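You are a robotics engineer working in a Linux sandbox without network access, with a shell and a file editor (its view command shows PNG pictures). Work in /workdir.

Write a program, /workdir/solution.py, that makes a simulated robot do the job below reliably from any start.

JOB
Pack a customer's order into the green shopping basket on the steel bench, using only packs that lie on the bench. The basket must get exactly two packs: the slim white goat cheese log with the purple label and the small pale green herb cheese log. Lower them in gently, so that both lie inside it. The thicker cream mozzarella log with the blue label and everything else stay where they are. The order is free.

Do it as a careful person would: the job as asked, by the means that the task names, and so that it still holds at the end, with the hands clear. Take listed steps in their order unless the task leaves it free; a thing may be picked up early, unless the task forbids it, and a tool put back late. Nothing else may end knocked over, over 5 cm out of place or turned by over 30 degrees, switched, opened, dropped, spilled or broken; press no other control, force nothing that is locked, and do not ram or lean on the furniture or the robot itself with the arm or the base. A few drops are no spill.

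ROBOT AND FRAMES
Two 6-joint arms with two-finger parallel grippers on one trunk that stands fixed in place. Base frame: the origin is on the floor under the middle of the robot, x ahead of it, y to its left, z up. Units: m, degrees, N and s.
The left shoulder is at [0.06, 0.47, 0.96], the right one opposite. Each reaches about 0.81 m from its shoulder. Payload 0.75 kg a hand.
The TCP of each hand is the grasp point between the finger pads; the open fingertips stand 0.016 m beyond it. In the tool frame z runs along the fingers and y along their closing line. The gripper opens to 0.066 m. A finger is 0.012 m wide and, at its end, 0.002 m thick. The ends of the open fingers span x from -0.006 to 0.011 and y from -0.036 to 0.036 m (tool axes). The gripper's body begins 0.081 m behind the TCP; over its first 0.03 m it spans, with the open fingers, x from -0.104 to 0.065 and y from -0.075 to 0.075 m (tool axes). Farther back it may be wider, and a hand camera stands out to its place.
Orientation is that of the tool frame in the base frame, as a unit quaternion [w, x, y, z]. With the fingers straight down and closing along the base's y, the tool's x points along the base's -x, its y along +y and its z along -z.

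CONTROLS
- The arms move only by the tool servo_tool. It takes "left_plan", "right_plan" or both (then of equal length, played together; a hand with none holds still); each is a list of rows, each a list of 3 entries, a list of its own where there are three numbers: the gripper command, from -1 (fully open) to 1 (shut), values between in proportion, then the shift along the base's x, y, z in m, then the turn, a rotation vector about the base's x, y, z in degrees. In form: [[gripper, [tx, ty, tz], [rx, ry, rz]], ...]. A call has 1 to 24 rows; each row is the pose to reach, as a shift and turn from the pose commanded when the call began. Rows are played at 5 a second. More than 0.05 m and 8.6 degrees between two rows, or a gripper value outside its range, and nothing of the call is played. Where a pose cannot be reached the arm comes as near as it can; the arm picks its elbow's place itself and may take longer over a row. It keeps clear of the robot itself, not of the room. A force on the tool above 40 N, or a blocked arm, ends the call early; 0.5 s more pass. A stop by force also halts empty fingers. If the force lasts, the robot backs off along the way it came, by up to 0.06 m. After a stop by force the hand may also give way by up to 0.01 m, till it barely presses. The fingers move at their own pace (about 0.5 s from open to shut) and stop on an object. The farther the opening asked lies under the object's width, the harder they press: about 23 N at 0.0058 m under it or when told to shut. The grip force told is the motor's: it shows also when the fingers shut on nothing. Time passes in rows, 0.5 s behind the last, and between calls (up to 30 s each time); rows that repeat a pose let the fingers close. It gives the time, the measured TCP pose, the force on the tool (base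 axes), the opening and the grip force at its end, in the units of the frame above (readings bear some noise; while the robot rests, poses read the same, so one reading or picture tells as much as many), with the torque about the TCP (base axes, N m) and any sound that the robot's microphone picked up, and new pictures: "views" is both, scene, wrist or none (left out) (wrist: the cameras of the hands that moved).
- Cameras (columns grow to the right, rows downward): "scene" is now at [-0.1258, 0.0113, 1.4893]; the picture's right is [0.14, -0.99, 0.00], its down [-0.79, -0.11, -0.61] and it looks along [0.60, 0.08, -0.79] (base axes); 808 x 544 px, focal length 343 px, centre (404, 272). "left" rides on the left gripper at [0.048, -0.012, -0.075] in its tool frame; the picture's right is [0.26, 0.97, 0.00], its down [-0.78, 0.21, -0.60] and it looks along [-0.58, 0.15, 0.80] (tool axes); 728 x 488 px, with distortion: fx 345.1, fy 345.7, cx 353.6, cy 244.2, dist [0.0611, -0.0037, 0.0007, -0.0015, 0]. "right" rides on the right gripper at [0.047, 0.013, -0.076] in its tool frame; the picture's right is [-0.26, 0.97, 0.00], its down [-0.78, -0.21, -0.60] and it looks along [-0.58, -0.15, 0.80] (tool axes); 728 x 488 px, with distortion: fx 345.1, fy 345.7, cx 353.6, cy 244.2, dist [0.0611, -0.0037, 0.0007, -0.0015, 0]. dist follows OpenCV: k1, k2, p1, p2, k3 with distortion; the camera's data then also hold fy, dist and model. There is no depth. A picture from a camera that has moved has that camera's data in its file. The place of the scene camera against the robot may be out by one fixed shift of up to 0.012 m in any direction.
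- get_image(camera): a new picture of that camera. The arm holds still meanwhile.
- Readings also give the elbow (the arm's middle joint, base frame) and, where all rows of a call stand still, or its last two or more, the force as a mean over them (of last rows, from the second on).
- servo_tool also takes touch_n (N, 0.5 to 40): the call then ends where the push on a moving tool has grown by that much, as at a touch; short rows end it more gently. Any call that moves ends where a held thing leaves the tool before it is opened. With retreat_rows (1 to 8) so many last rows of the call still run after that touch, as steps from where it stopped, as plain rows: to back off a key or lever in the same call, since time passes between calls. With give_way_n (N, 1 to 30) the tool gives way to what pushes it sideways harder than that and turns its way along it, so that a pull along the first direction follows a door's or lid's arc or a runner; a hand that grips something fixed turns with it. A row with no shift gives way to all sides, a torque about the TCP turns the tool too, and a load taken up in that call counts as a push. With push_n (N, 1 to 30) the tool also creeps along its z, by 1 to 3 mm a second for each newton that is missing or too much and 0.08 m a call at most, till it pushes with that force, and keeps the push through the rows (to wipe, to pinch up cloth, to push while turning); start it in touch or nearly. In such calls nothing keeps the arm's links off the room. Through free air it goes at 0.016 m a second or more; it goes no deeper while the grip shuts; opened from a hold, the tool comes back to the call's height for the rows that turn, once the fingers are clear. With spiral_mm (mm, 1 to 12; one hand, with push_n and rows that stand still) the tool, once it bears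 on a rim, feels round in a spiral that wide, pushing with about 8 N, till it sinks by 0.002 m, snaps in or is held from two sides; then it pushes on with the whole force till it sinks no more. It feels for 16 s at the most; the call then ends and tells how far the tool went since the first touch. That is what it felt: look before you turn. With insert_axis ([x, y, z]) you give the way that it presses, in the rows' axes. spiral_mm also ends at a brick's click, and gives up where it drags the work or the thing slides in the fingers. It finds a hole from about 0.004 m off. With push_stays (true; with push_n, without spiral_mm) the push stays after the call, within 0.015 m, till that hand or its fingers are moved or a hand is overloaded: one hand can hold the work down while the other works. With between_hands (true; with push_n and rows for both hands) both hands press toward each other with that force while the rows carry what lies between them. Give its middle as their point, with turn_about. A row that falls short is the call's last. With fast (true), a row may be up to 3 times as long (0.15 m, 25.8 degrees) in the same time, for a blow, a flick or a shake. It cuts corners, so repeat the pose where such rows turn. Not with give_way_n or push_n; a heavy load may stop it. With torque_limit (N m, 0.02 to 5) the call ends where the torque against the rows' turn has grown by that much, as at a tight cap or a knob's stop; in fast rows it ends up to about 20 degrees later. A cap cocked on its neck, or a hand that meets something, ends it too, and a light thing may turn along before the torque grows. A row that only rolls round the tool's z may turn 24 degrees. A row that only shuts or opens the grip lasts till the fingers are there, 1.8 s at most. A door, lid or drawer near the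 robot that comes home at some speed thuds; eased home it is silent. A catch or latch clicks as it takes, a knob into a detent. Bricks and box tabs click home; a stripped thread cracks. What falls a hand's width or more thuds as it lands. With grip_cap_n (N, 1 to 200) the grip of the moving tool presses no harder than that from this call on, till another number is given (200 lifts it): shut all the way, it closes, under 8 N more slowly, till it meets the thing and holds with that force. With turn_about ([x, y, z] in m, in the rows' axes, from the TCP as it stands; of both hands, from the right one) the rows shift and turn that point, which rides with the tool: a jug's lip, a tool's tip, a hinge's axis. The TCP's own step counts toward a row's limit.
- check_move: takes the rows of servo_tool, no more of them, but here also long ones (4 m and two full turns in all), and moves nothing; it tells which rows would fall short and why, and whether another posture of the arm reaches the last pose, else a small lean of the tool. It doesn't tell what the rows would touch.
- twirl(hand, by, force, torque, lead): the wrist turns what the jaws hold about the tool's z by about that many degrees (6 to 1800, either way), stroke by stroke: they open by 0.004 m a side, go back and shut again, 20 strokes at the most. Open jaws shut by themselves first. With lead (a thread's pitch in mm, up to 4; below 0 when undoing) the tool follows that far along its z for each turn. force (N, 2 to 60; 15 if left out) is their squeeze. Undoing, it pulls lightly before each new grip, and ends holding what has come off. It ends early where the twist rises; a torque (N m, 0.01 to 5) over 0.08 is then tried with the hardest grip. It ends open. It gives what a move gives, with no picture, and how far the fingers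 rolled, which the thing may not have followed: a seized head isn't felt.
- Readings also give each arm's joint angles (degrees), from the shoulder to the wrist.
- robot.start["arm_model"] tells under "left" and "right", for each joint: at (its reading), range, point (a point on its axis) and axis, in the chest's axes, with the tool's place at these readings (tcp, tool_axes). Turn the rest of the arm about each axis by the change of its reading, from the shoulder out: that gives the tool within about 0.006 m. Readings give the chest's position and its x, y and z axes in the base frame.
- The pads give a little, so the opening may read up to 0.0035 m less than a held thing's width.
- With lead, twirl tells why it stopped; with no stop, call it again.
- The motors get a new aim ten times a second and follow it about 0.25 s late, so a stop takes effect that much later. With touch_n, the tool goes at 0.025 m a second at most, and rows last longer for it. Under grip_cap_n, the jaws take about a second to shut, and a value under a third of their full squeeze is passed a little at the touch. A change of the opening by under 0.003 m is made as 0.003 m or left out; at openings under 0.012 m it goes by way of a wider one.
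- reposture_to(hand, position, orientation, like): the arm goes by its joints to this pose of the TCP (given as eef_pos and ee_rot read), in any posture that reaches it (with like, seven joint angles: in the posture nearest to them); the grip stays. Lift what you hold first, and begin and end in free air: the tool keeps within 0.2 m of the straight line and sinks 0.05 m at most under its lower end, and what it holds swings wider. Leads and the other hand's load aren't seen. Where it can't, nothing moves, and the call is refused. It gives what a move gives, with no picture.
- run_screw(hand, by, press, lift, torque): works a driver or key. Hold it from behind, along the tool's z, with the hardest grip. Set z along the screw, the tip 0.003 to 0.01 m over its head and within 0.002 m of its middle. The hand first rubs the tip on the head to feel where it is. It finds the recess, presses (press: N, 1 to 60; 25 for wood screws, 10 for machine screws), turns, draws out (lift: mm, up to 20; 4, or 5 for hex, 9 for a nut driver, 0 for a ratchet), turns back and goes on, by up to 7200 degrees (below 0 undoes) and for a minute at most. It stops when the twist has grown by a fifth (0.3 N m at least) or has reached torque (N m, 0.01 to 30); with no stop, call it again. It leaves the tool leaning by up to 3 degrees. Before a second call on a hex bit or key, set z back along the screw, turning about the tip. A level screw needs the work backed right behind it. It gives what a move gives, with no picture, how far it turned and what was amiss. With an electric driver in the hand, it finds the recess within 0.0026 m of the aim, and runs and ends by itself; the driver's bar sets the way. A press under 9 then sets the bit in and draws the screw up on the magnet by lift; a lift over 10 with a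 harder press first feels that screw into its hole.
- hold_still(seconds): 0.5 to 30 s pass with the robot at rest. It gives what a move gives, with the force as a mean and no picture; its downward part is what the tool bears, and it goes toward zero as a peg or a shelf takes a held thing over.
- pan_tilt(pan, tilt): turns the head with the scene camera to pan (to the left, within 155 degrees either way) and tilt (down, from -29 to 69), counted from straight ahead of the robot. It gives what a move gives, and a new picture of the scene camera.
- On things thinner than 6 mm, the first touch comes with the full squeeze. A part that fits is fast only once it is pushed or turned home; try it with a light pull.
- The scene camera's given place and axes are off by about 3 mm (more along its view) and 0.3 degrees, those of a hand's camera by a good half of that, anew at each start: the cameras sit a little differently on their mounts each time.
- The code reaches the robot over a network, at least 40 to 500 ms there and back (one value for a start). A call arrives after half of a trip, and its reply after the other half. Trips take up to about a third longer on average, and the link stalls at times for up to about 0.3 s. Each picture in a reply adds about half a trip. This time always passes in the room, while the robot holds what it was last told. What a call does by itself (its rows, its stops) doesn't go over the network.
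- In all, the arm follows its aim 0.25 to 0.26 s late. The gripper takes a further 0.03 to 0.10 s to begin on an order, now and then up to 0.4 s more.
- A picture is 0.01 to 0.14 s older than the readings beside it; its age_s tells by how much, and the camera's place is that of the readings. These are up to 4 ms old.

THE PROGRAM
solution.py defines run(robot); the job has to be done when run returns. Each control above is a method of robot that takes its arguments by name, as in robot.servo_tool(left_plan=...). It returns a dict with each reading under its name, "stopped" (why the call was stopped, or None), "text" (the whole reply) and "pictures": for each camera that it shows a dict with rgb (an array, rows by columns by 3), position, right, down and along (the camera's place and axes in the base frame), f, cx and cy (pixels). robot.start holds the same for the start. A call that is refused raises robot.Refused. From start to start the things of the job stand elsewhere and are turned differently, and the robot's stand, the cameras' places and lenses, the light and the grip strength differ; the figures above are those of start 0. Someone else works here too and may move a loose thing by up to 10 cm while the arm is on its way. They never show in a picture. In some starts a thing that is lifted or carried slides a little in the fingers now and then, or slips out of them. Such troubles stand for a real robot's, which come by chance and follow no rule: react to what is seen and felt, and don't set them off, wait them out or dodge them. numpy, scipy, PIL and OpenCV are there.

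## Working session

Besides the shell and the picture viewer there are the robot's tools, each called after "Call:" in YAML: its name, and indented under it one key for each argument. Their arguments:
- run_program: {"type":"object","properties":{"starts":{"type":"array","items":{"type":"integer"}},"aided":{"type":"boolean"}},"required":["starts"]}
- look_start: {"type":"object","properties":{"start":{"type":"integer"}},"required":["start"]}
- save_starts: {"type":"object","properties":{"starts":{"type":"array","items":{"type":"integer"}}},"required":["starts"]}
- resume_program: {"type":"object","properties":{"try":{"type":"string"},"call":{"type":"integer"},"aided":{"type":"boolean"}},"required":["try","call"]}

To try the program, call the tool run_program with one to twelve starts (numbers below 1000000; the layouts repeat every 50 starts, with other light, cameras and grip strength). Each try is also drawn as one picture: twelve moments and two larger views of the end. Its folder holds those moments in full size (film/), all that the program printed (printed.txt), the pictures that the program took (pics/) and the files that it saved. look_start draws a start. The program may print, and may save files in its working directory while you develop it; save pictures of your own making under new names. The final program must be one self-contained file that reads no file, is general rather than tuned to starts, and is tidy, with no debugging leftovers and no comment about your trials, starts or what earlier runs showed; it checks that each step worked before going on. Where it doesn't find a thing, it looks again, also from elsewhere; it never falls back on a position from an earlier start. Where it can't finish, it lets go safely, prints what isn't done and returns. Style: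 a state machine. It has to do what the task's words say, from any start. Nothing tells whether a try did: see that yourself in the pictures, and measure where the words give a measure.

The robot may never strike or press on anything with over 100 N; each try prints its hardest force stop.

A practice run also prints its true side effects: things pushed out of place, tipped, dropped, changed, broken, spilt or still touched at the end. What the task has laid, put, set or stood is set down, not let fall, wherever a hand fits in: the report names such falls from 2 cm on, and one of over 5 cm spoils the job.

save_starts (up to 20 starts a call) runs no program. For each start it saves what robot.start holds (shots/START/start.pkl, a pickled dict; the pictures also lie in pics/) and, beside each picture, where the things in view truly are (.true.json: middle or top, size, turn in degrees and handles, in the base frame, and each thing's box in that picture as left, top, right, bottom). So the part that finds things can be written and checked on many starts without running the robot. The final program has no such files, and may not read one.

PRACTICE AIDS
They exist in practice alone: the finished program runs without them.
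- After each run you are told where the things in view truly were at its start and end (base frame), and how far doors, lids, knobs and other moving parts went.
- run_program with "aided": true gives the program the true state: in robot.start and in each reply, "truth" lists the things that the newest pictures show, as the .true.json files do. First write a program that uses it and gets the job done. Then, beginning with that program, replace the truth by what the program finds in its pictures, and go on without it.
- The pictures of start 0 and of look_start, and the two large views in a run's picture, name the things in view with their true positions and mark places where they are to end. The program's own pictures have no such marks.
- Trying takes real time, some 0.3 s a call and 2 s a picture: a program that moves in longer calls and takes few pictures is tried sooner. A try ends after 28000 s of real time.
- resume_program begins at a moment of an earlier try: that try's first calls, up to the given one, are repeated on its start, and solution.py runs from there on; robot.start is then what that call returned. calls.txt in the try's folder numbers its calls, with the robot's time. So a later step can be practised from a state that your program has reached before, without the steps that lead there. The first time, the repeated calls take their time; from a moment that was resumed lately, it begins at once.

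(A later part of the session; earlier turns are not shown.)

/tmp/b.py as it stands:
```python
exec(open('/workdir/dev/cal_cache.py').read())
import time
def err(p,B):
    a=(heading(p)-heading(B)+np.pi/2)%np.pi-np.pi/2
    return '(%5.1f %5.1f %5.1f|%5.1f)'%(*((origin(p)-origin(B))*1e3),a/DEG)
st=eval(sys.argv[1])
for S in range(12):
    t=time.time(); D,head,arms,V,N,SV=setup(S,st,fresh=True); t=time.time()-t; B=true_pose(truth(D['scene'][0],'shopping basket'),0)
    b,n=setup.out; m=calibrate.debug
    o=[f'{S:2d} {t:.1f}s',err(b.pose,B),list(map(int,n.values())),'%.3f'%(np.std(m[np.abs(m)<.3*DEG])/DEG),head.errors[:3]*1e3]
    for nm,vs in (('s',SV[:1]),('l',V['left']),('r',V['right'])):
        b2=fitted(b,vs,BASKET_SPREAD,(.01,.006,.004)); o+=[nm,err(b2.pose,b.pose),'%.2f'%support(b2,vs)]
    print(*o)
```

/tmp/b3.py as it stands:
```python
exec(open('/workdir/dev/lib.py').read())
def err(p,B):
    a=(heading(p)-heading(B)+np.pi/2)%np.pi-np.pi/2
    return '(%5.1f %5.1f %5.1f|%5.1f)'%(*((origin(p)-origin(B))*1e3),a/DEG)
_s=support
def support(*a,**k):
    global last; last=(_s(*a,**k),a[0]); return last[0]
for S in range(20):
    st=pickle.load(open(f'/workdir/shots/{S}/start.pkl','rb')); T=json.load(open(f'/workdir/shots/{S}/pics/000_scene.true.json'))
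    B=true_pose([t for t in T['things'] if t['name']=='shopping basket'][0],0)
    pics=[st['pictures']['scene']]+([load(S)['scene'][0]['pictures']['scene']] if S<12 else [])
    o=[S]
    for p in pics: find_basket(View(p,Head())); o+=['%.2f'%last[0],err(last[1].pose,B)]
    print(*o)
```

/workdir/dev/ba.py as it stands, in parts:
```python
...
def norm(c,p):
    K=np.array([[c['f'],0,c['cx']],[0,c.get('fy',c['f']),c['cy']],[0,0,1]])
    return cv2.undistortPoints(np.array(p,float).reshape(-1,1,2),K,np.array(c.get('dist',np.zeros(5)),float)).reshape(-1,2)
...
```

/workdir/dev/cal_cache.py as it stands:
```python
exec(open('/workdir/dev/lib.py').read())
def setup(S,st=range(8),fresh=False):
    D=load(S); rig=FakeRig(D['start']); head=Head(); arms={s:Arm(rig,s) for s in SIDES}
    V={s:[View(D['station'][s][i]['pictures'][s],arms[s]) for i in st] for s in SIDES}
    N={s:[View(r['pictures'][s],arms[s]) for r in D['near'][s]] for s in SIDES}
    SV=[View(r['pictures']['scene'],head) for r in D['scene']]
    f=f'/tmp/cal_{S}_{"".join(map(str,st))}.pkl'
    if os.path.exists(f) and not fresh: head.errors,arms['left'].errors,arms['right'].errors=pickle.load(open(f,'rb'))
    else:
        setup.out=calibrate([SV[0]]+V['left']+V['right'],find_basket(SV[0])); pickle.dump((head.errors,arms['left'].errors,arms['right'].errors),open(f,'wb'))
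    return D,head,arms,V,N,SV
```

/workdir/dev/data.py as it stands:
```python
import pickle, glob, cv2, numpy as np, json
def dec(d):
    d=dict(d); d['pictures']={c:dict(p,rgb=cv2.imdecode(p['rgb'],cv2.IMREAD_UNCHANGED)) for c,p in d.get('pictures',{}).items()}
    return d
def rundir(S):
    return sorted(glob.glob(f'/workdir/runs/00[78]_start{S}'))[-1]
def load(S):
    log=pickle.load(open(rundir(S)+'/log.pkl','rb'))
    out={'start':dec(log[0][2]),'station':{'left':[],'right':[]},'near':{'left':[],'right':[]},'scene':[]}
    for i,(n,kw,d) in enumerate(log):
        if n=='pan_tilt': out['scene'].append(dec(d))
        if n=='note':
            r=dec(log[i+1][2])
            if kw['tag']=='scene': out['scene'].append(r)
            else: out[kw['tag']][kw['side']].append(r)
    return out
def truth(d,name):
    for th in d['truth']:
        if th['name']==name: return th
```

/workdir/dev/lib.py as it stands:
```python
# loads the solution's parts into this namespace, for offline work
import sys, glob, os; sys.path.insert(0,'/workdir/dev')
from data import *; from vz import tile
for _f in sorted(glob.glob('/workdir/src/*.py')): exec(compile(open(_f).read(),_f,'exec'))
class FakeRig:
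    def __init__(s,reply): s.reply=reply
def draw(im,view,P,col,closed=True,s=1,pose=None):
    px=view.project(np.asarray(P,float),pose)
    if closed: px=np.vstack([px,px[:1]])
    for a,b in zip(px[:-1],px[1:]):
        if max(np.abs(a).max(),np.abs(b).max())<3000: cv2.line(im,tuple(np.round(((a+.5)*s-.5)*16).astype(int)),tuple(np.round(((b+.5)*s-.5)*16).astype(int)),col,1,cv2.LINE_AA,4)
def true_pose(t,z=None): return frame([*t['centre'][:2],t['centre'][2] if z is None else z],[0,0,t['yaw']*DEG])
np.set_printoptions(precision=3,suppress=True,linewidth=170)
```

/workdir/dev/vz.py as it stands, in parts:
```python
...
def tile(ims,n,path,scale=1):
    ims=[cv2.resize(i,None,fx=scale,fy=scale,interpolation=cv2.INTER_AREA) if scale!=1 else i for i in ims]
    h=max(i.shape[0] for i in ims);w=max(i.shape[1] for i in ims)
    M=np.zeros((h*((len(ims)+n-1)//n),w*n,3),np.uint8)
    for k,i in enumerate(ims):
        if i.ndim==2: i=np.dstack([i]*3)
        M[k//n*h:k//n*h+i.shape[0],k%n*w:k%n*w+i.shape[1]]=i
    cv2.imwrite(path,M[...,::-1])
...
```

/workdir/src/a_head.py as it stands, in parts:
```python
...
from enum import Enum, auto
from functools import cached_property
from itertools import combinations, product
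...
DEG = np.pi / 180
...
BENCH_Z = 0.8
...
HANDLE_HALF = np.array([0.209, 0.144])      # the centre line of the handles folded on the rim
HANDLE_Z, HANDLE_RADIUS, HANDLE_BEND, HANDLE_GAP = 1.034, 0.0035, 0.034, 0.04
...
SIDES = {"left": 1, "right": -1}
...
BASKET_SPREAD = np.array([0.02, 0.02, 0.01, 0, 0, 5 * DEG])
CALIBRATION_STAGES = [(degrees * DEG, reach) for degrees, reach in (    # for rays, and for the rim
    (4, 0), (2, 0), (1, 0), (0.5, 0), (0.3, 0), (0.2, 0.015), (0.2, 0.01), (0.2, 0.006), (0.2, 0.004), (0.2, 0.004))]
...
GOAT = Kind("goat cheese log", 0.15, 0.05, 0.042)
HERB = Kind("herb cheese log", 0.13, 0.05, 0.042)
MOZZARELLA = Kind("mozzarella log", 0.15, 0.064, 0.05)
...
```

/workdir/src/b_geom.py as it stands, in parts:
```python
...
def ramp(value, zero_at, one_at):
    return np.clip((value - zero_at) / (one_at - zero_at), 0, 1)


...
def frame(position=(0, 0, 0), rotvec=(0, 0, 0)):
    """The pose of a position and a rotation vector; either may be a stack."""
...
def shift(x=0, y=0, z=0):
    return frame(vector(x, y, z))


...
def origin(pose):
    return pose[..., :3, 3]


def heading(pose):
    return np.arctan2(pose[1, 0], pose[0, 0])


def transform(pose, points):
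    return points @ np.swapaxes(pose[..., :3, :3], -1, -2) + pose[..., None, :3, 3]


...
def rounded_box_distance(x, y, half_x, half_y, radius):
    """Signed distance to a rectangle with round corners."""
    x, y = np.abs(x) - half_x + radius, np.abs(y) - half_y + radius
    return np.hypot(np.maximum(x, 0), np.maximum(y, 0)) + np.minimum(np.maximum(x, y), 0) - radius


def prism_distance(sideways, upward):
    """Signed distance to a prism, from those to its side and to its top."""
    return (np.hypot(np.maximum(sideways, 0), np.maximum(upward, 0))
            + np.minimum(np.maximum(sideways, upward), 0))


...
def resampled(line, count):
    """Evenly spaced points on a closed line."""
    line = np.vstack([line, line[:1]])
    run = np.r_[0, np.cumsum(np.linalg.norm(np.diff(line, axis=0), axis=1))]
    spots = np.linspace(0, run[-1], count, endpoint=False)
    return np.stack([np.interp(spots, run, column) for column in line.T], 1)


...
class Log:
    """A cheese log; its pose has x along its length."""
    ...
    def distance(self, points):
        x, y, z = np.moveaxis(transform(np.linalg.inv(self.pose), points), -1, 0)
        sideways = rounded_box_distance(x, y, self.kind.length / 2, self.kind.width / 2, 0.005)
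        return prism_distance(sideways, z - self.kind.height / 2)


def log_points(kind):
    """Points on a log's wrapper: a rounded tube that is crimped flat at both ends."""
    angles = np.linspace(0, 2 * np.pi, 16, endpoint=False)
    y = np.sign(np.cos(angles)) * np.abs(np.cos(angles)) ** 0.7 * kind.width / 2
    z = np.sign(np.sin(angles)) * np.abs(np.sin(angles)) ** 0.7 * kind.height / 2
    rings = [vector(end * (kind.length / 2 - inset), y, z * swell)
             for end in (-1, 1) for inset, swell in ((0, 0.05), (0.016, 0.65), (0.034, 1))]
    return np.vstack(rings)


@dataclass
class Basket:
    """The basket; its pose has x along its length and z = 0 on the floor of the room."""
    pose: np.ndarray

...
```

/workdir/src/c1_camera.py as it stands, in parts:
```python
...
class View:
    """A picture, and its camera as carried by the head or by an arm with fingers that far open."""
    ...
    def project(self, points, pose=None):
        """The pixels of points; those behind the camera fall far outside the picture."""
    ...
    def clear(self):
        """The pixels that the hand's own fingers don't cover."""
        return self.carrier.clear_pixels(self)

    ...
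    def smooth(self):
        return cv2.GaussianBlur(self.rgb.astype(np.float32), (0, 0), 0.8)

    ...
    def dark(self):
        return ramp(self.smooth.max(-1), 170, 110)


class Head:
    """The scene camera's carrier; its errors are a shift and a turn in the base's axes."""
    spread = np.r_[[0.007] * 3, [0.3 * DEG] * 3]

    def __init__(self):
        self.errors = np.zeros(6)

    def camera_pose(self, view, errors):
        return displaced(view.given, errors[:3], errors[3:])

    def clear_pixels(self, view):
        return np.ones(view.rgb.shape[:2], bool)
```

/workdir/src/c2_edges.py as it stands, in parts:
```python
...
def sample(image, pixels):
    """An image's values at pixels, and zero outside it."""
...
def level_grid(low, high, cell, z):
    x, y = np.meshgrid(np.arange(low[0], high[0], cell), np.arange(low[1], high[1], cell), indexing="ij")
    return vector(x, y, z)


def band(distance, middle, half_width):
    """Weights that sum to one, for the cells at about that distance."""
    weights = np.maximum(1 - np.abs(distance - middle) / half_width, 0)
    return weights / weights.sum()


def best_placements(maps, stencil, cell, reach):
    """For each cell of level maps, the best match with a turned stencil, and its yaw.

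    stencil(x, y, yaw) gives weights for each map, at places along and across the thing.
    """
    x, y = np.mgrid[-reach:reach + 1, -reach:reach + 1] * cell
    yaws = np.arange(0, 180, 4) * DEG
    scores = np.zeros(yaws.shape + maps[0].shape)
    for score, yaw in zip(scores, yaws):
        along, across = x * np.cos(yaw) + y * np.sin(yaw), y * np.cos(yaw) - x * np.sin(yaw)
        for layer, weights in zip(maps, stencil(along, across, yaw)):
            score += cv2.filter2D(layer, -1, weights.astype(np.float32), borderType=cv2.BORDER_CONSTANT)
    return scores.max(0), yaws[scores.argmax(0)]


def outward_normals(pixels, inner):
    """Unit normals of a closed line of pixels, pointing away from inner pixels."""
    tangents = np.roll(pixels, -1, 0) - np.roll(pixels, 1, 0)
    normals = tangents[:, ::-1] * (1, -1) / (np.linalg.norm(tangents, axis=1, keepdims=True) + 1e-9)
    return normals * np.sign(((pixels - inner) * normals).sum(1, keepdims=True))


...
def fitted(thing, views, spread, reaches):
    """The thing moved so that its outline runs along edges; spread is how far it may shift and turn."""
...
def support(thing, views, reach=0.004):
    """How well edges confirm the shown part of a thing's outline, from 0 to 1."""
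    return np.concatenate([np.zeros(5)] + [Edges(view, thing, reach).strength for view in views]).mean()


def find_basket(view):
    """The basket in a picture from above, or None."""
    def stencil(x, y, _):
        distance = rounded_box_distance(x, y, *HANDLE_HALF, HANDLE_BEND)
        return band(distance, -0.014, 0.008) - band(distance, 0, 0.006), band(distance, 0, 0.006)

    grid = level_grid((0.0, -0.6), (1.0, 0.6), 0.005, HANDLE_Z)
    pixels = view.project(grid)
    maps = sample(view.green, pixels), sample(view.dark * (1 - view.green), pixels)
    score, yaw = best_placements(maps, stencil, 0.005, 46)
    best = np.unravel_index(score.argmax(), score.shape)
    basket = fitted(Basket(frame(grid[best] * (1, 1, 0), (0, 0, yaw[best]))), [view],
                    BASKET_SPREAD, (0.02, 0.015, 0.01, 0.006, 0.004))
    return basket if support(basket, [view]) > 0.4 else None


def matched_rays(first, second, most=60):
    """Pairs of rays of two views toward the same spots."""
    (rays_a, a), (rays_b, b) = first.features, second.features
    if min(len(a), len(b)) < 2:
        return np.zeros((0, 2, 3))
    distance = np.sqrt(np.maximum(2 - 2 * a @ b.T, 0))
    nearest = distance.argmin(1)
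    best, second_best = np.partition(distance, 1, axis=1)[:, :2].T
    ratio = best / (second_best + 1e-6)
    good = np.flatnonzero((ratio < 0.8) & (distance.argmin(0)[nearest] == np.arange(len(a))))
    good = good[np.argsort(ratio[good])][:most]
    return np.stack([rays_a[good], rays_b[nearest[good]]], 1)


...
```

```bash
cd /workdir; python3 - <<'E'
s=open('/workdir/src/c2_edges.py').read()
a=s.index('def best_placements'); b=s.index('def outward_normals')
s=s[:a]+'''def best_placements(grid, maps, stencil, radius, count):
    """The level poses on a grid where a stencil matches maps best.

    stencil(along, across, yaw) gives weights for each map, for cells within the radius.
    """
    cell = grid[1, 0, 0] - grid[0, 0, 0]
    reach = round(radius / cell)
    x, y = np.mgrid[-reach:reach + 1, -reach:reach + 1] * cell
    yaws = np.arange(0, np.pi, cell / radius * 1.8)
    scores = np.zeros(yaws.shape + maps[0].shape, np.float32)
    for score, yaw in zip(scores, yaws):
        along, across = x * np.cos(yaw) + y * np.sin(yaw), y * np.cos(yaw) - x * np.sin(yaw)
        for layer, weights in zip(maps, stencil(along, across, yaw)):
            score += cv2.filter2D(layer, -1, weights.astype(np.float32), borderType=cv2.BORDER_CONSTANT)
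    best = scores.max(0)
    peaks = np.argwhere(best == cv2.dilate(best, np.ones((7, 7))))
    peaks = peaks[np.argsort(-best[tuple(peaks.T)])[:count]]
    return [frame(grid[i, j], (0, 0, yaws[scores[:, i, j].argmax()])) for i, j in peaks]


'''+s[b:]
a=s.index('def find_basket'); b=s.index('def matched_rays')
s=s[:a]+'''def find_basket(view):
    """The basket in a picture from above, or None."""
    def stencil(along, across, _):
        distance = rounded_box_distance(along, across, *HANDLE_HALF, HANDLE_BEND)
        return band(distance, -0.016, 0.01) - band(distance, 0, 0.008), band(distance, 0, 0.008)

    grid = level_grid((0.0, -0.6), (1.0, 0.6), 0.005, HANDLE_Z)
    pixels = view.project(grid)
    maps = sample(view.green, pixels), sample(view.dark * (1 - view.green), pixels)
    baskets = [fitted(Basket(shift(z=-HANDLE_Z) @ pose), [view], BASKET_SPREAD, (0.02, 0.015, 0.01, 0.006, 0.004))
               for pose in best_placements(grid, maps, stencil, 0.26, 5)]
    basket = max(baskets, key=lambda basket: support(basket, [view]))
    return basket if support(basket, [view]) > 0.48 else None


'''+s[b:]
open('/workdir/src/c2_edges.py','w').write(s)
E
time python3 /tmp/b3.py; python3 /tmp/b.py 'range(8)'
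```

```text
0 0.68 (  5.4   0.3   5.5| -0.5) 0.68 (  5.7   0.9   4.8| -0.5)
1 0.77 (  6.8   2.8   8.4|  0.3) 0.77 (  6.2   2.4   8.6|  0.3)
2 0.75 (  7.2   5.1   9.7|  0.1) 0.75 (  7.9   4.5   9.6|  0.4)
3 0.72 ( 10.5  -3.1   9.3| -0.3) 0.72 ( 10.6  -2.7   9.3| -0.3)
4 0.75 (  6.2  -1.7   5.4| -0.1) 0.75 (  6.7  -1.7   5.6| -0.1)
5 0.69 (  5.9  -3.9   5.3|  0.0) 0.69 (  6.1  -3.9   4.9|  0.1)
6 0.68 (  0.4   1.2   8.3|  0.1) 0.67 (  0.1   1.0   8.9|  0.1)
7 0.76 (  3.7  -1.6   7.1| -0.3) 0.77 (  3.7  -1.2   7.1| -0.3)
8 0.76 (  8.8   3.5   9.6| -0.2) 0.76 (  7.9   4.3   9.6| -0.3)
9 0.79 (  4.3   0.7  13.1| -0.0) 0.79 (  4.0   0.8  13.2| -0.0)
10 0.71 (  6.8   2.2   3.1|  0.2) 0.71 (  6.8   2.1   3.4|  0.1)
11 0.73 (  0.1  -5.2   7.3|  0.3) 0.74 ( -0.1  -5.1   7.2|  0.2)
12 0.71 (  0.2   4.7   7.1|  0.1)
13 0.77 (  6.2   4.8   7.1|  0.0)
14 0.75 (  9.2   2.1  10.1| -0.1)
15 0.75 (  9.8  -1.6   4.8| -0.5)
16 0.74 (  5.0   7.0  10.9|  0.2)
17 0.76 (  3.7   1.5   5.8|  0.0)
18 0.30 ( 91.1  51.9  -2.0|-87.7)
19 0.61 (  6.7   2.5   7.9| -0.2)
 0 5.5s (  4.2   1.4   0.0| -0.2) [335, 2101, 1098] 0.085 [-0.255 -0.092 -3.811] s (  0.4   0.0  -0.4| -0.1) 0.68 l ( -0.2   0.0   0.1|  0.0) 0.74 r (  0.4   0.3  -0.2|  0.1) 0.75
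 1 5.9s (  6.0   0.1   0.0|  0.1) [307, 2057, 1326] 0.082 [-0.049 -1.002 -8.37 ] s ( -0.0   0.0   0.1| -0.1) 0.77 l ( -0.5   0.2   0.5|  0.1) 0.65 r (  0.1   0.0  -0.2| -0.0) 0.65
 2 5.3s ( -1.7   5.4   0.0|  0.8) [254, 2198, 1190] 0.091 [-5.925 -1.43  -4.665] s (  0.2   0.1  -0.3| -0.0) 0.75 l ( -1.7  -0.1   1.3|  0.2) 0.62 r (  0.1   0.3  -0.0| -0.1) 0.64
 3 5.5s (  5.6  -4.5   0.0| -0.6) [372, 2197, 1217] 0.091 [-1.469  5.071 -5.52 ] s (  0.1  -0.3  -0.2|  0.0) 0.72 l ( -0.2   0.3   0.6|  0.2) 0.70 r (  0.1   0.4  -0.4| -0.1) 0.68
 4 4.9s (  8.6   0.2   0.0|  0.1) [236, 2204, 1166] 0.086 [ 2.828 -2.455 -3.897] s ( -0.0   0.1  -0.0| -0.0) 0.76 l (  0.2  -0.2  -0.2| -0.1) 0.60 r ( -0.3  -0.2   0.3|  0.0) 0.72
 5 5.9s (  0.6   0.2   0.0|  0.1) [237, 2038, 1297] 0.085 [-4.973  3.845 -3.639] s ( -0.1  -0.0   0.1| -0.0) 0.69 l ( -0.5   0.1   0.4|  0.2) 0.69 r (  0.2   0.7  -0.2| -0.1) 0.70
 6 4.9s (  2.4   3.2   0.0|  0.6) [270, 2226, 1248] 0.078 [ 2.982  1.191 -6.377] s ( -0.7  -0.0   0.1| -0.1) 0.67 l ( -0.2  -0.3   0.2|  0.2) 0.71 r (  4.1   4.4  -2.4| -0.1) 0.69
 7 5.7s (  0.8  -0.1   0.0|  0.1) [243, 2240, 1287] 0.079 [-1.984  0.141 -6.229] s (  0.1   0.0  -0.2|  0.0) 0.77 l (  0.1  -0.3  -0.1|  0.2) 0.66 r ( -0.3   0.1   0.4| -0.2) 0.70
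 8 5.3s (  7.7  -0.2   0.0|  0.1) [271, 2084, 1375] 0.086 [ 2.266 -2.725 -5.6  ] s ( -0.5  -0.0   0.3| -0.1) 0.77 l ( -1.0  -0.0   0.9|  0.3) 0.68 r (  0.4   0.4  -0.4| -0.0) 0.67
 9 5.2s (  5.8  -5.8   0.0| -0.6) [267, 2112, 1155] 0.090 [ 3.15  -2.893 -9.64 ] s ( -0.9  -0.1   0.6|  0.2) 0.79 l (  0.8  -1.3  -0.4|  0.3) 0.74 r ( -0.1   0.3  -0.0| -0.2) 0.70
10 5.6s ( -3.2  -1.0   0.0|  0.2) [317, 2342, 1381] 0.085 [-8.551 -5.404 -2.845] s (  0.9   0.1  -0.6|  0.1) 0.71 l ( -0.3  -0.3  -0.3|  0.1) 0.66 r (  0.6  -0.3  -0.3| -0.3) 0.65
11 5.7s (  0.1   1.3   0.0|  0.3) [257, 2380, 1017] 0.077 [ 0.007  3.253 -5.846] s ( -0.1   0.0   0.2| -0.0) 0.74 l ( -0.2  -0.5   0.1|  0.2) 0.65 r (  1.1   0.7  -0.5|  0.0) 0.64
real	0m23.896s
user	0m23.812s
sys	0m0.175s
```

```bash
cd /workdir; cat > /tmp/b4.py <<'E'
exec(open('/workdir/dev/lib.py').read())
ims=[]
for S in (18,19):
    st=pickle.load(open(f'/workdir/shots/{S}/start.pkl','rb')); v=View(st['pictures']['scene'],Head())
    ims+=[v.rgb,(np.dstack([v.dark*(1-v.green),v.green,v.green*0])*255).astype(np.uint8)]
tile(ims,2,'/workdir/pics/t.png',0.8)
E
python3 /tmp/b4.py
```

```text
(no output)
```

View /workdir/pics/t.png

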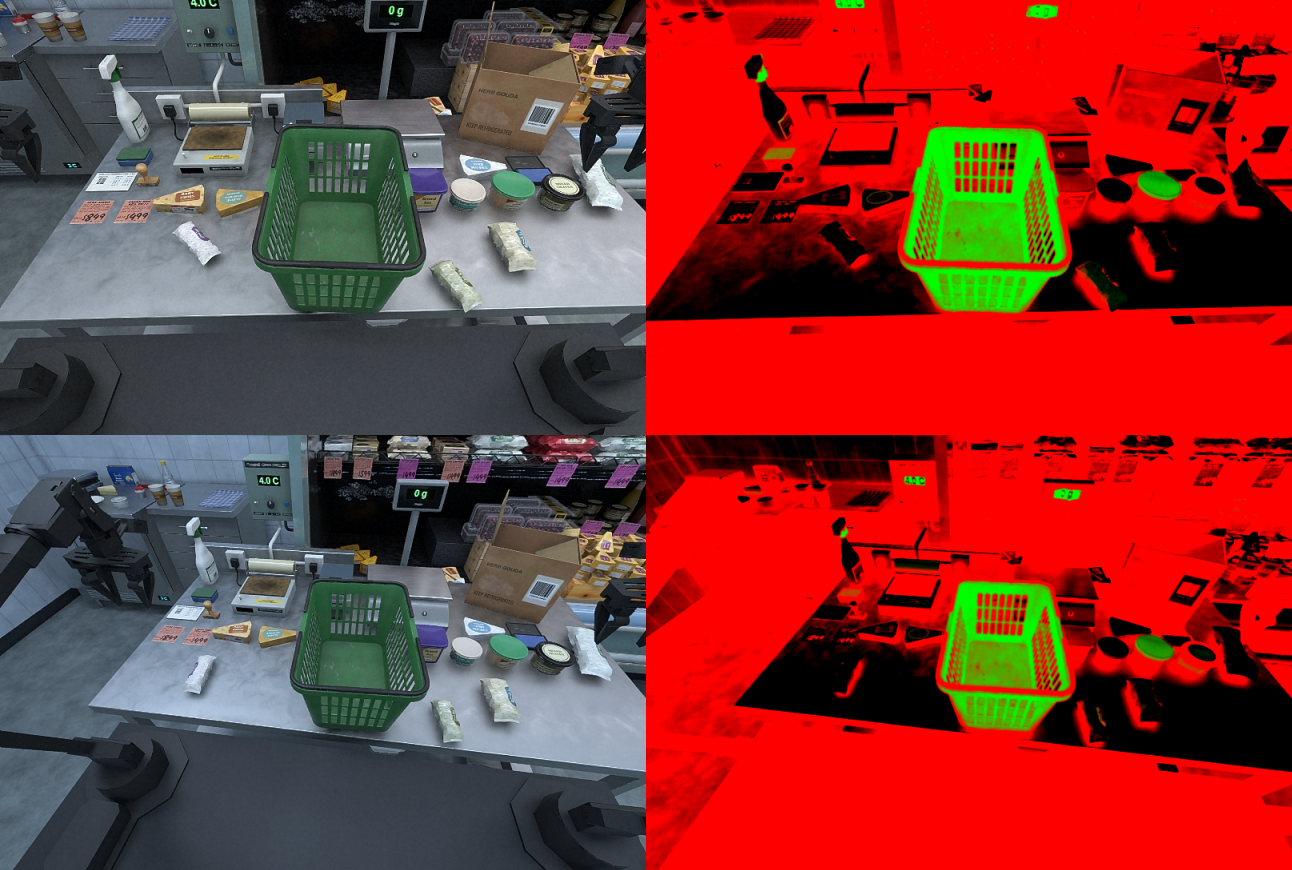

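```bash
cd /workdir; cat > /tmp/b4.py <<'E'
exec(open('/workdir/dev/lib.py').read())
S=18
st=pickle.load(open(f'/workdir/shots/{S}/start.pkl','rb')); v=View(st['pictures']['scene'],Head())
T=json.load(open(f'/workdir/shots/{S}/pics/000_scene.true.json')); print([t for t in T['things'] if t['name']=='shopping basket'])
_b=best_placements
def best_placements(grid,maps,*a):
    r=_b(grid,maps,*a); print([(origin(p),round(heading(p)/DEG)) for p in r]); tile([(m*255).astype(np.uint8) for m in maps],2,'/workdir/pics/t.png',2); return r
find_basket(v)
E
python3 /tmp/b4.py
```

```text
[{'name': 'shopping basket', 'centre': [0.406, -0.048, 0.915], 'size': [0.43, 0.3, 0.23], 'yaw': 176.0, 'tilt': 0, 'foot_top_z': [0.8, 1.03], 'box': [315, 159, 533, 392]}]
[(array([ 0.49 , -0.105,  1.034]), 85), (array([0.495, 0.   , 1.034]), 87), (array([ 0.83 , -0.2  ,  1.034]), 85), (array([ 0.825, -0.04 ,  1.034]), 97), (array([ 0.78 , -0.18 ,  1.034]), 87)]
```

View /workdir/pics/t.png

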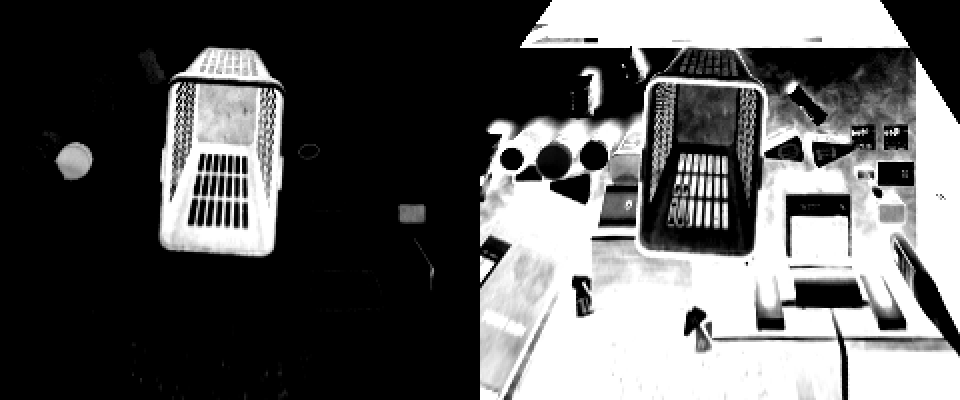

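```bash
cd /workdir; python3 - <<'E'
s=open('/workdir/src/c2_edges.py').read()
s=s.replace("return band(distance, -0.016, 0.01) - band(distance, 0, 0.008), band(distance, 0, 0.008)","return [band(distance, -0.018, 0.012) - band(distance, 0.002, 0.01)]")
s=s.replace('''    pixels = view.project(grid)
    maps = sample(view.green, pixels), sample(view.dark * (1 - view.green), pixels)
''','''    maps = [sample(view.green, view.project(grid))]
''')
open('/workdir/src/c2_edges.py','w').write(s)
E
python3 /tmp/b4.py; python3 /tmp/b3.py | awk '{print $1,$2,$(NF>9?8:2)}' | tr '\n' ';'
cat > /tmp/l1.py <<'E'
exec(open('/workdir/dev/cal_cache.py').read())
ims=[]
for S,side in ((0,'left'),(1,'right'),(5,'left'),(7,'right')):
    D,head,arms,V,N,SV=setup(S); kind=GOAT if side=='left' else HERB
    for k,v in enumerate(N[side]):
        t=truth(D['near'][side][k],('goat' if side=='left' else 'herb')+' log pack'); im=v.rgb.copy()
        if t:
            px=v.project(transform(true_pose(t),log_points(kind))); cv2.polylines(im,[cv2.convexHull(px.astype(np.int32))],True,(255,0,0),1)
        ims.append(im[:340,110:620])
tile(ims,3,'/workdir/pics/t.png',1)
E
python3 /tmp/l1.py
```

```text
[{'name': 'shopping basket', 'centre': [0.406, -0.048, 0.915], 'size': [0.43, 0.3, 0.23], 'yaw': 176.0, 'tilt': 0, 'foot_top_z': [0.8, 1.03], 'box': [315, 159, 533, 392]}]
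[(array([ 0.42 , -0.05 ,  1.034]), 177), (array([ 0.49 , -0.105,  1.034]), 85), (array([0.495, 0.   , 1.034]), 87), (array([ 0.32 , -0.045,  1.034]), 173), (array([ 0.38 , -0.045,  1.034]), 177)]
0 0.68 0.68;1 0.77 0.77;2 0.75 0.75;3 0.72 0.72;4 0.75 0.75;5 0.69 0.69;6 0.68 0.67;7 0.76 0.77;8 0.76 0.76;9 0.79 0.79;10 0.71 0.71;11 0.73 0.74;12 0.71 0.71;13 0.77 0.77;14 0.75 0.75;15 0.75 0.75;16 0.74 0.74;17 0.76 0.76;18 0.68 0.68;19 0.61 0.61;
```

View /workdir/pics/t.png

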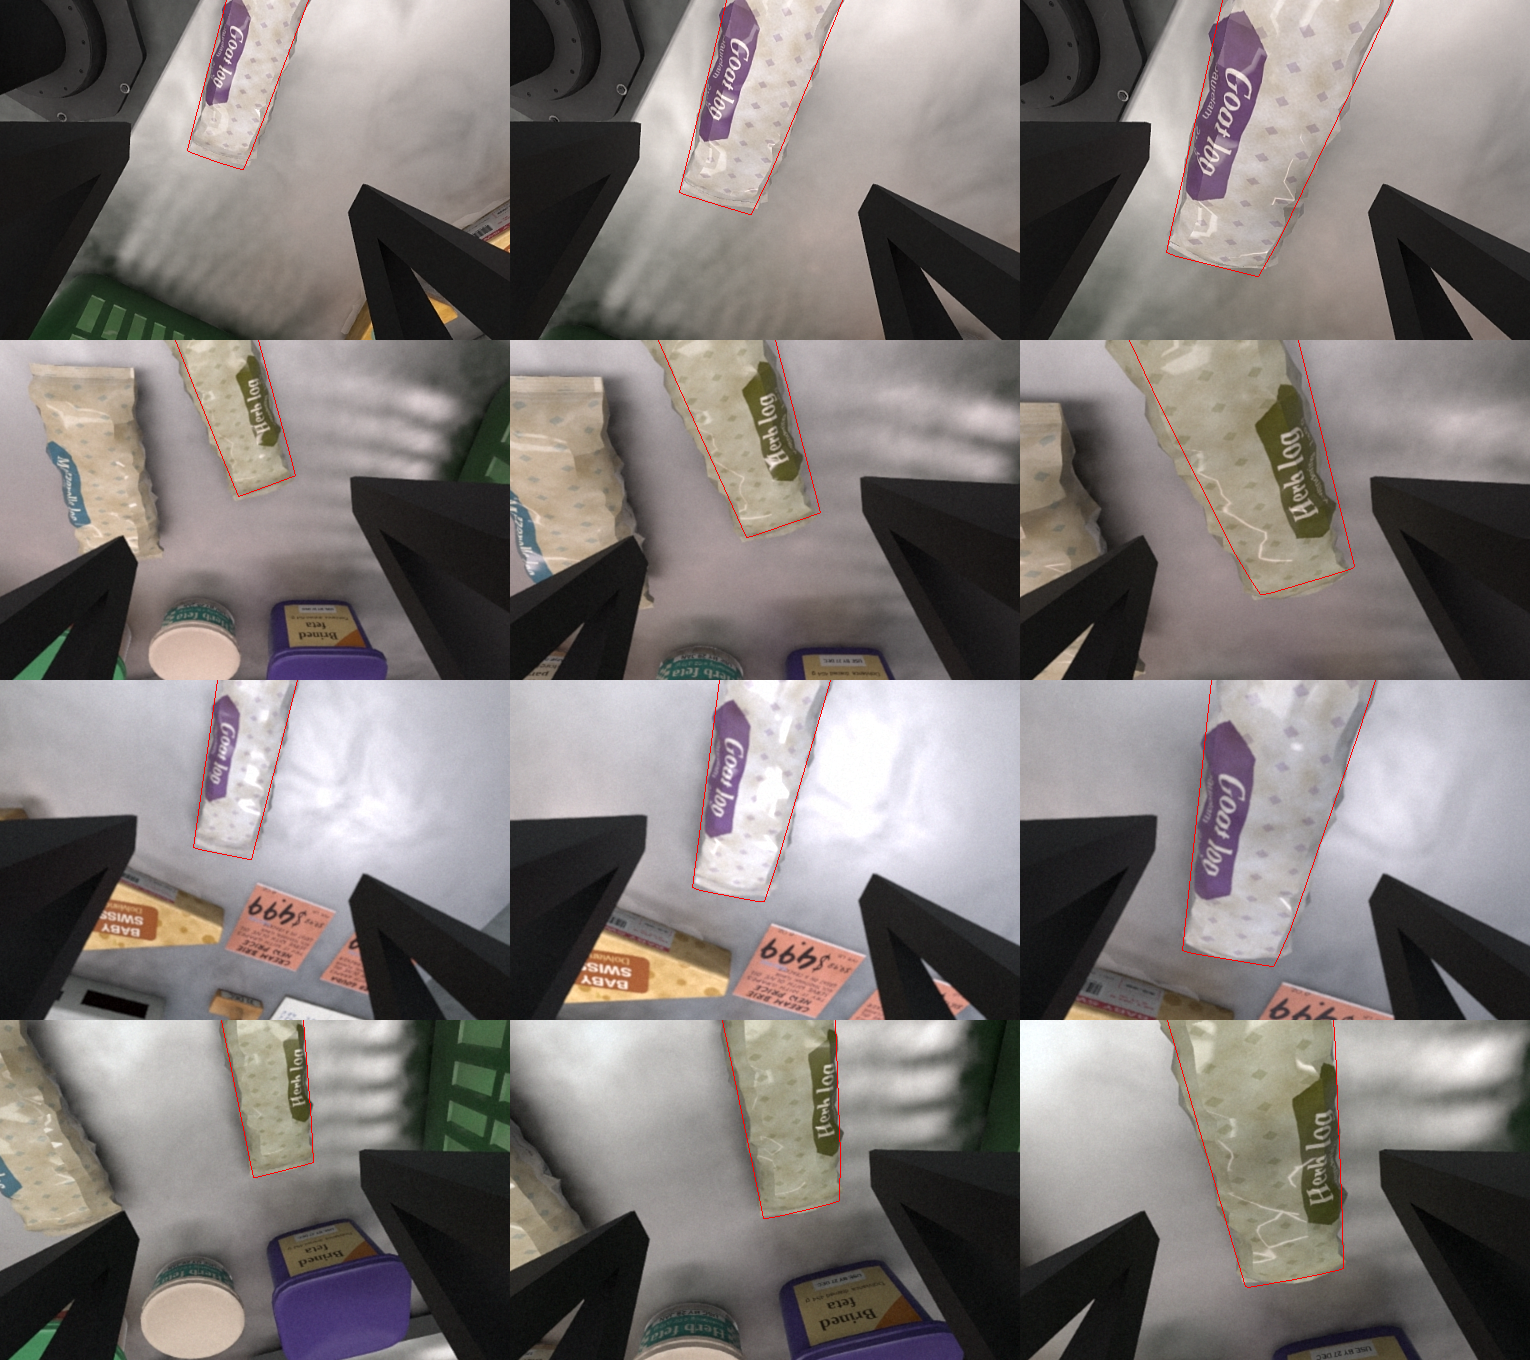

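```bash
cd /workdir; python3 - <<'E'
s=open('/workdir/src/c1_camera.py').read()
s=s.replace('''        return ramp(self.smooth.max(-1), 170, 110)
''','''        return ramp(self.smooth.max(-1), 170, 110)

    @cached_property
    def tones(self):
        return np.log(self.smooth + 12)

    @cached_property
    def creases(self):
        """The tensor xx, xy, yy of sharp edges, which soft shadows lack; it saturates toward one."""
        fine = self.tones - cv2.GaussianBlur(self.tones, (0, 0), 2.5)
        dy, dx = np.gradient(cv2.GaussianBlur(fine, (0, 0), 0.7), axis=(0, 1))
        tensor = cv2.GaussianBlur(np.dstack([(dx * dx).sum(-1), (dx * dy).sum(-1), (dy * dy).sum(-1)]), (0, 0), 0.8)
        energy = tensor[..., 0] + tensor[..., 2]
        lit = self.smooth.max(-1)
        grain = np.percentile(energy[(lit > min(90, np.median(lit))) & (lit < 245)], 20)
        return tensor / (energy + 12 * grain + 2e-5)[..., None]

    @cached_property
    def busy(self):
        return self.creases[..., 0] + self.creases[..., 2]
''')
open('/workdir/src/c1_camera.py','w').write(s)
E
cat > /tmp/l2.py <<'E'
exec(open('/workdir/dev/cal_cache.py').read())
ims=[]
for S,side in ((5,'left'),(7,'right'),(4,'left')):
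    D,head,arms,V,N,SV=setup(S)
    for v in (SV[0],V[side][1],N[side][2]):
        ims.append((v.busy*255).astype(np.uint8)[:488,:728])
tile(ims,3,'/workdir/pics/t.png',0.75)
E
python3 /tmp/l2.py
```

```text
(no output)
```

View /workdir/pics/t.png

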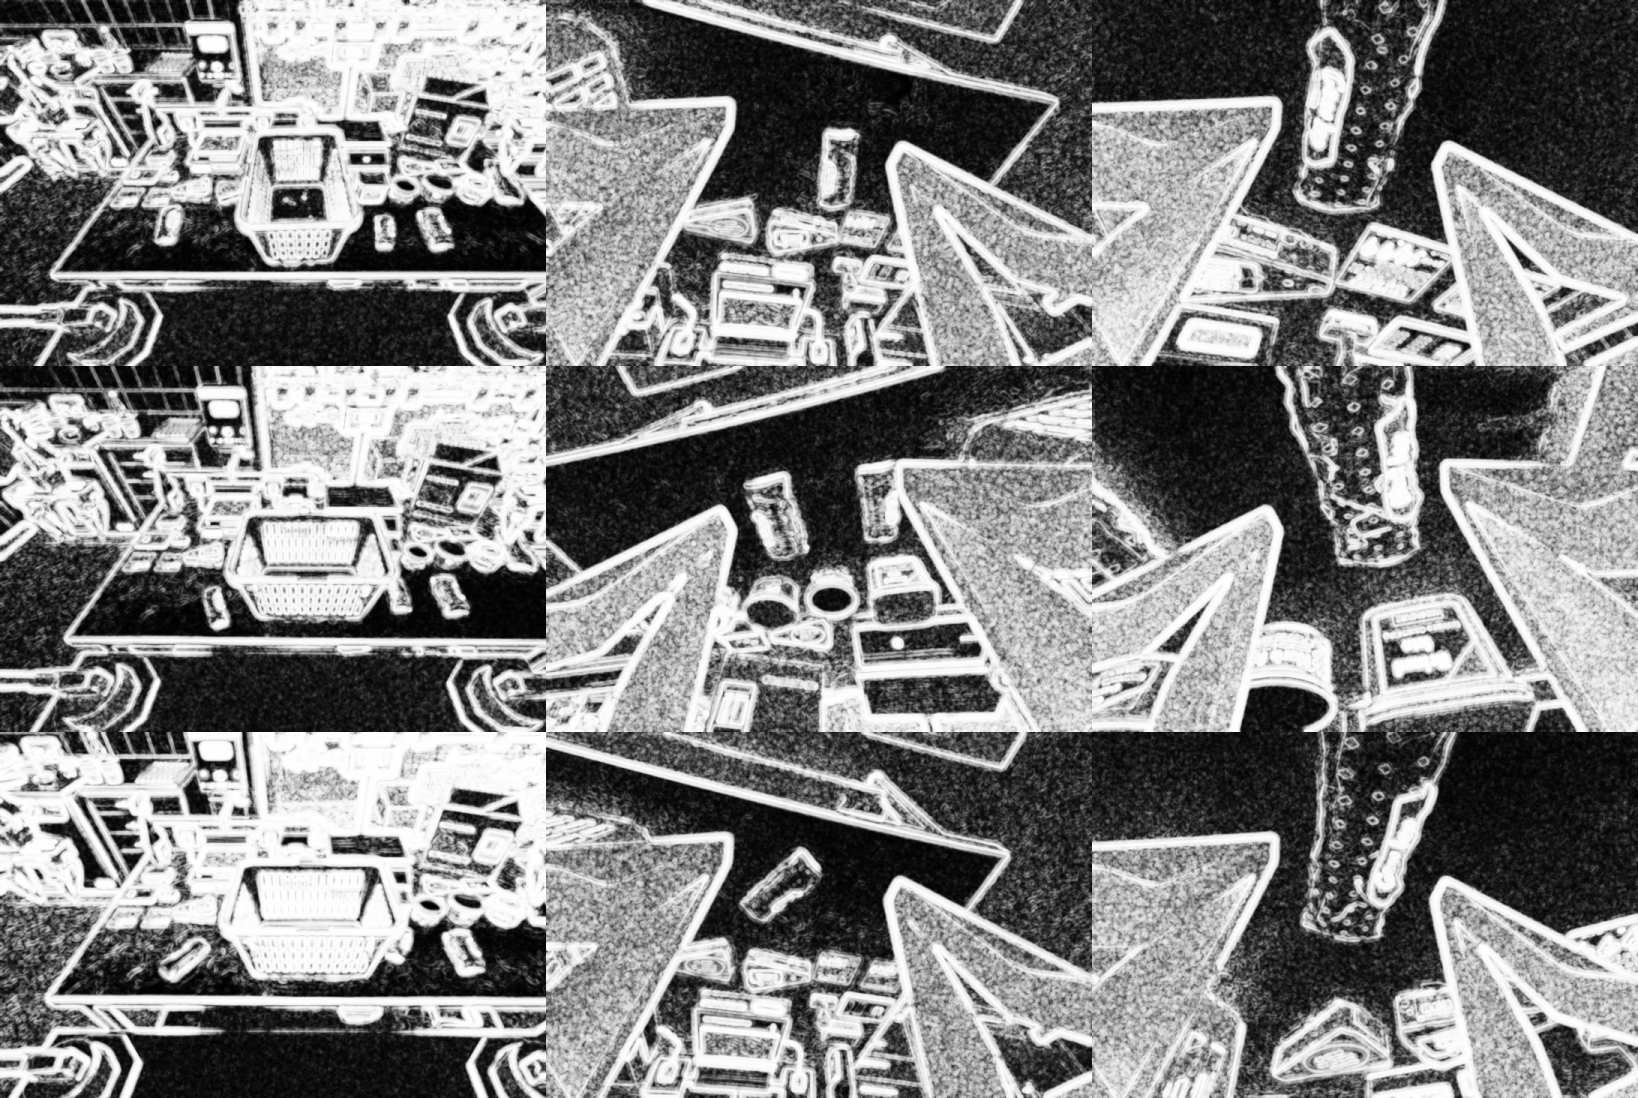

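```bash
cd /workdir; python3 - <<'E'
s=open('/workdir/src/c1_camera.py').read()
a=s.index('    @cached_property\n    def tones'); b=s.index('class Head')
s=s[:a]+'''    @cached_property
    def creases(self):
        """The tensor xx, xy, yy of sharp edges, which soft shadows lack; its trace is one on a clear edge."""
        tones = np.sqrt(self.smooth + 20)
        fine = cv2.GaussianBlur(tones, (0, 0), 0.7) - cv2.GaussianBlur(tones, (0, 0), 2.6)
        dy, dx = np.gradient(fine, axis=(0, 1))
        tensor = cv2.GaussianBlur(np.dstack([(dx * dx).sum(-1), (dx * dy).sum(-1), (dy * dy).sum(-1)]), (0, 0), 0.8)
        energy = tensor[..., 0] + tensor[..., 2]
        grain = np.percentile(energy[self.clear & (self.smooth.min(-1) < 245)], 20)
        return tensor / (cv2.dilate(energy, np.ones((5, 5))) + 10 * grain + 5e-4)[..., None]

    @cached_property
    def busy(self):
        return cv2.GaussianBlur(cv2.dilate(self.creases[..., 0] + self.creases[..., 2], np.ones((3, 3))), (0, 0), 1)


'''+s[b:]
open('/workdir/src/c1_camera.py','w').write(s)
s=open('/workdir/src/b_geom.py').read()
s=s.replace('''        return prism_distance(sideways, z - self.kind.height / 2)
''','''        return prism_distance(sideways, z - self.kind.height / 2)

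    def outline(self, view):
        """Points on the log's silhouette that the view shows, and its normals there."""
        points = log_points(self.kind)
        hull = cv2.convexHull(view.project(transform(self.pose, points)).astype(np.float32), returnPoints=False)
        points = resampled(points[hull.ravel()], 80)
        pixels = view.project(transform(self.pose, points))
        shown = sample(view.usable, pixels) > 0.99
        return points[shown], outward_normals(pixels, pixels.mean(0))[shown]

    @staticmethod
    def edge_strength(view, pixels, normals):
        xx, xy, yy = np.moveaxis(sample(view.creases, pixels), -1, 0)
        x, y = normals.T
        return (xx * x * x + 2 * xy * x * y + yy * y * y) * (1 - 0.8 * sample(view.busy, pixels + 7 * normals))
''')
s=s.replace('def log_points(kind):','@cache\ndef log_points(kind):')
open('/workdir/src/b_geom.py','w').write(s)
s=open('/workdir/src/a_head.py').read()
s=s.replace('from functools import cached_property','from functools import cache, cached_property')
s=s.replace('CALIBRATION_STAGES','LOG_SPREAD = np.array([0.015, 0.015, 0.001, 0, 0, 12 * DEG])\nCALIBRATION_STAGES',1)
open('/workdir/src/a_head.py','w').write(s)
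E
cat > src/c3_logs.py <<'E'


def log_candidates(view, kind, floor_z, low, high, count=8):
    """Log-shaped outlines on a level floor, with their middles within bounds."""
    def stencil(along, across, yaw):
        distance = rounded_box_distance(along, across, kind.length / 2, kind.width / 2 + 0.002, 0.008)
        rim = band(distance, 0, 0.007)
        return [rim - band(distance, 0.017, 0.008), 0.3 * band(distance, -0.02, 0.02)]

    grid = level_grid(np.subtract(low, 0.1), np.add(high, 0.1), 0.003, floor_z + kind.height / 2)
    pixels = view.project(grid)
    usable = sample(view.usable, pixels)
    maps = [sample(view.busy, pixels) * usable + 0.2 * (1 - usable), sample(1 - view.dark, pixels) * usable]
    return [fitted(Log(kind, pose), [view], LOG_SPREAD, (0.012, 0.009, 0.006, 0.004))
            for pose in best_placements(grid, maps, stencil, 0.105, count)
            if np.all((origin(pose)[:2] > low) & (origin(pose)[:2] < high))]


def wrapper_colours(log, view):
    """The colours that the view shows within a log's silhouette."""
    mask = np.zeros(view.clear.shape, np.uint8)
    pixels = view.project(transform(log.pose, log_points(log.kind) * 0.92))
    cv2.fillConvexPoly(mask, cv2.convexHull(np.round(pixels).astype(np.int32)), 1)
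    return view.smooth[(mask > 0) & view.clear]
E
cat > dev/t_logs.py <<'E'
exec(open('/workdir/dev/cal_cache.py').read())
NAMES={'goat log pack':GOAT,'herb log pack':HERB,'mozzarella log pack':MOZZARELLA}
def items(S):
    D,head,arms,V,N,SV=setup(S)
    known={t['name']:t for d in (D['scene'][0],*D['station']['right'],*D['station']['left'])[::-1] for t in d['truth']}
    def T(d): return {t['name']:t for t in d['truth']}
    yield 'scene','left',SV[0],T(D['scene'][0])
    yield 'scene','right',SV[0],T(D['scene'][0])
    for s in SIDES:
        for i,v in enumerate(V[s]): yield f'st{i}',s,v,T(D['station'][s][i])
        for i,v in enumerate(N[s]): yield f'near{i}',s,v,T(D['near'][s][i])
def yawerr(a,b): return abs((heading(a)-heading(b)+np.pi/2)%np.pi-np.pi/2)/DEG
if __name__=='__main__':
  out=[]
  for S in eval(sys.argv[1]):
    for tag,s,v,T in items(S):
        kind=GOAT if s=='left' else HERB; lo,hi=((0.15,0.1),(0.7,0.7)) if s=='left' else ((0.15,-0.75),(0.7,-0.1))
        for rank,c in enumerate(log_candidates(v,kind,BENCH_Z,lo,hi)):
            lab='none'; e=None
            for n,t in T.items():
                if n in NAMES and np.linalg.norm(origin(c.pose)[:2]-t['centre'][:2])<0.035 and yawerr(c.pose,true_pose(t))<25: lab=n.split()[0]; e=np.r_[origin(np.linalg.inv(true_pose(t))@c.pose)[:2]*1e3,yawerr(c.pose,true_pose(t))]
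            col=wrapper_colours(c,v)
            out.append(dict(S=S,tag=tag,side=s,rank=rank,lab=lab,e=e,sup=support(c,[v]),n=len(c.outline(v)[0]),col=col[::max(1,len(col)//1500)].astype(np.float16),pose=c.pose))
        t=T.get(kind.name.split()[0]+' log pack')
        out.append(dict(S=S,tag=tag,side=s,rank=-1,lab='truth',n=len(Log(kind,true_pose(t)).outline(v)[0]) if t else 0))
  pickle.dump(out,open(sys.argv[2],'wb'))
E
time (OMP_NUM_THREADS=1 python3 dev/t_logs.py 'range(0,6)' /tmp/la.pkl & OMP_NUM_THREADS=1 python3 dev/t_logs.py 'range(6,12)' /tmp/lb.pkl; wait)
cat > /tmp/l3.py <<'E'
import pickle,numpy as np,collections
np.set_printoptions(precision=2,suppress=True,linewidth=170)
O=pickle.load(open('/tmp/la.pkl','rb'))+pickle.load(open('/tmp/lb.pkl','rb'))
G=collections.defaultdict(list)
for o in O: G[o['S'],o['tag'],o['side']].append(o)
for tag in ['scene']+[f'st{i}' for i in range(8)]+[f'near{i}' for i in range(3)]:
  for side,me in (('left','goat'),('right','herb')):
    vis=[g for k,g in G.items() if k[1:]==(tag,side) and g[-1]['n']>40]
    best=[max([o for o in g if o['lab']==me],key=lambda o:o['sup'],default=None) for g in vis]
    f=[b for b in best if b]; oth=[o['sup'] for k,g in G.items() if k[1:]==(tag,side) for o in g if o['lab']=='none']
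    if f: print(tag,side,len(f),'/',len(vis),'maxrank',max(b['rank'] for b in f),'sup',np.percentile([b['sup'] for b in f],[0,50,100]),'none max %.2f'%max(oth+[0]),'err',np.abs([b['e'] for b in f]).max(0))
E
python3 /tmp/l3.py
```

```text
scene left 12 / 12 maxrank 2 sup [0.25 0.35 0.41] none max 0.36 err [10.52  9.12  9.94]
scene right 11 / 12 maxrank 3 sup [0.25 0.3  0.39] none max 0.38 err [10.31  7.65 11.96]
st0 left 4 / 8 maxrank 0 sup [0.4  0.42 0.45] none max 0.36 err [4.61 5.14 2.11]
st0 right 6 / 7 maxrank 2 sup [0.36 0.39 0.41] none max 0.31 err [7.65 2.94 1.59]
st1 left 10 / 11 maxrank 7 sup [0.36 0.38 0.45] none max 0.41 err [9.97 7.53 3.5 ]
st1 right 8 / 9 maxrank 3 sup [0.36 0.38 0.39] none max 0.30 err [7.07 4.92 2.37]
st2 left 1 / 1 maxrank 0 sup [0.4 0.4 0.4] none max 0.36 err [1.27 2.57 0.02]
st3 left 1 / 1 maxrank 0 sup [0.36 0.36 0.36] none max 0.37 err [1.74 2.1  0.  ]
st4 left 6 / 9 maxrank 1 sup [0.26 0.38 0.42] none max 0.35 err [5.57 7.74 1.43]
st4 right 9 / 9 maxrank 2 sup [0.12 0.35 0.44] none max 0.27 err [ 8.9  15.61 22.58]
st5 left 4 / 4 maxrank 3 sup [0.31 0.38 0.44] none max 0.34 err [5.28 7.28 1.62]
st5 right 4 / 6 maxrank 1 sup [0.34 0.35 0.37] none max 0.39 err [8.17 5.71 2.76]
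st6 left 1 / 1 maxrank 0 sup [0.31 0.31 0.31] none max 0.32 err [0.98 1.17 9.61]
st6 right 1 / 1 maxrank 1 sup [0.37 0.37 0.37] none max 0.45 err [9.27 0.93 0.86]
st7 left 11 / 12 maxrank 0 sup [0.36 0.4  0.48] none max 0.34 err [9.78 8.33 3.1 ]
st7 right 9 / 11 maxrank 2 sup [0.35 0.38 0.41] none max 0.30 err [7.4 3.7 4.2]
near0 left 10 / 12 maxrank 7 sup [0.41 0.44 0.5 ] none max 0.40 err [10.26  9.27  1.77]
near0 right 8 / 12 maxrank 3 sup [0.37 0.44 0.46] none max 0.39 err [8.81 5.5  1.02]
near1 left 11 / 12 maxrank 5 sup [0.42 0.46 0.49] none max 0.35 err [10.82  8.58  1.69]
near1 right 9 / 12 maxrank 3 sup [0.27 0.41 0.47] none max 0.35 err [8.59 5.65 8.16]
near2 left 11 / 11 maxrank 7 sup [0.25 0.43 0.46] none max 0.34 err [29.31 13.25  9.46]
near2 right 9 / 10 maxrank 6 sup [0.32 0.41 0.48] none max 0.33 err [26.46  5.74  2.56]
real	1m15.965s
user	2m28.209s
sys	0m1.339s
```

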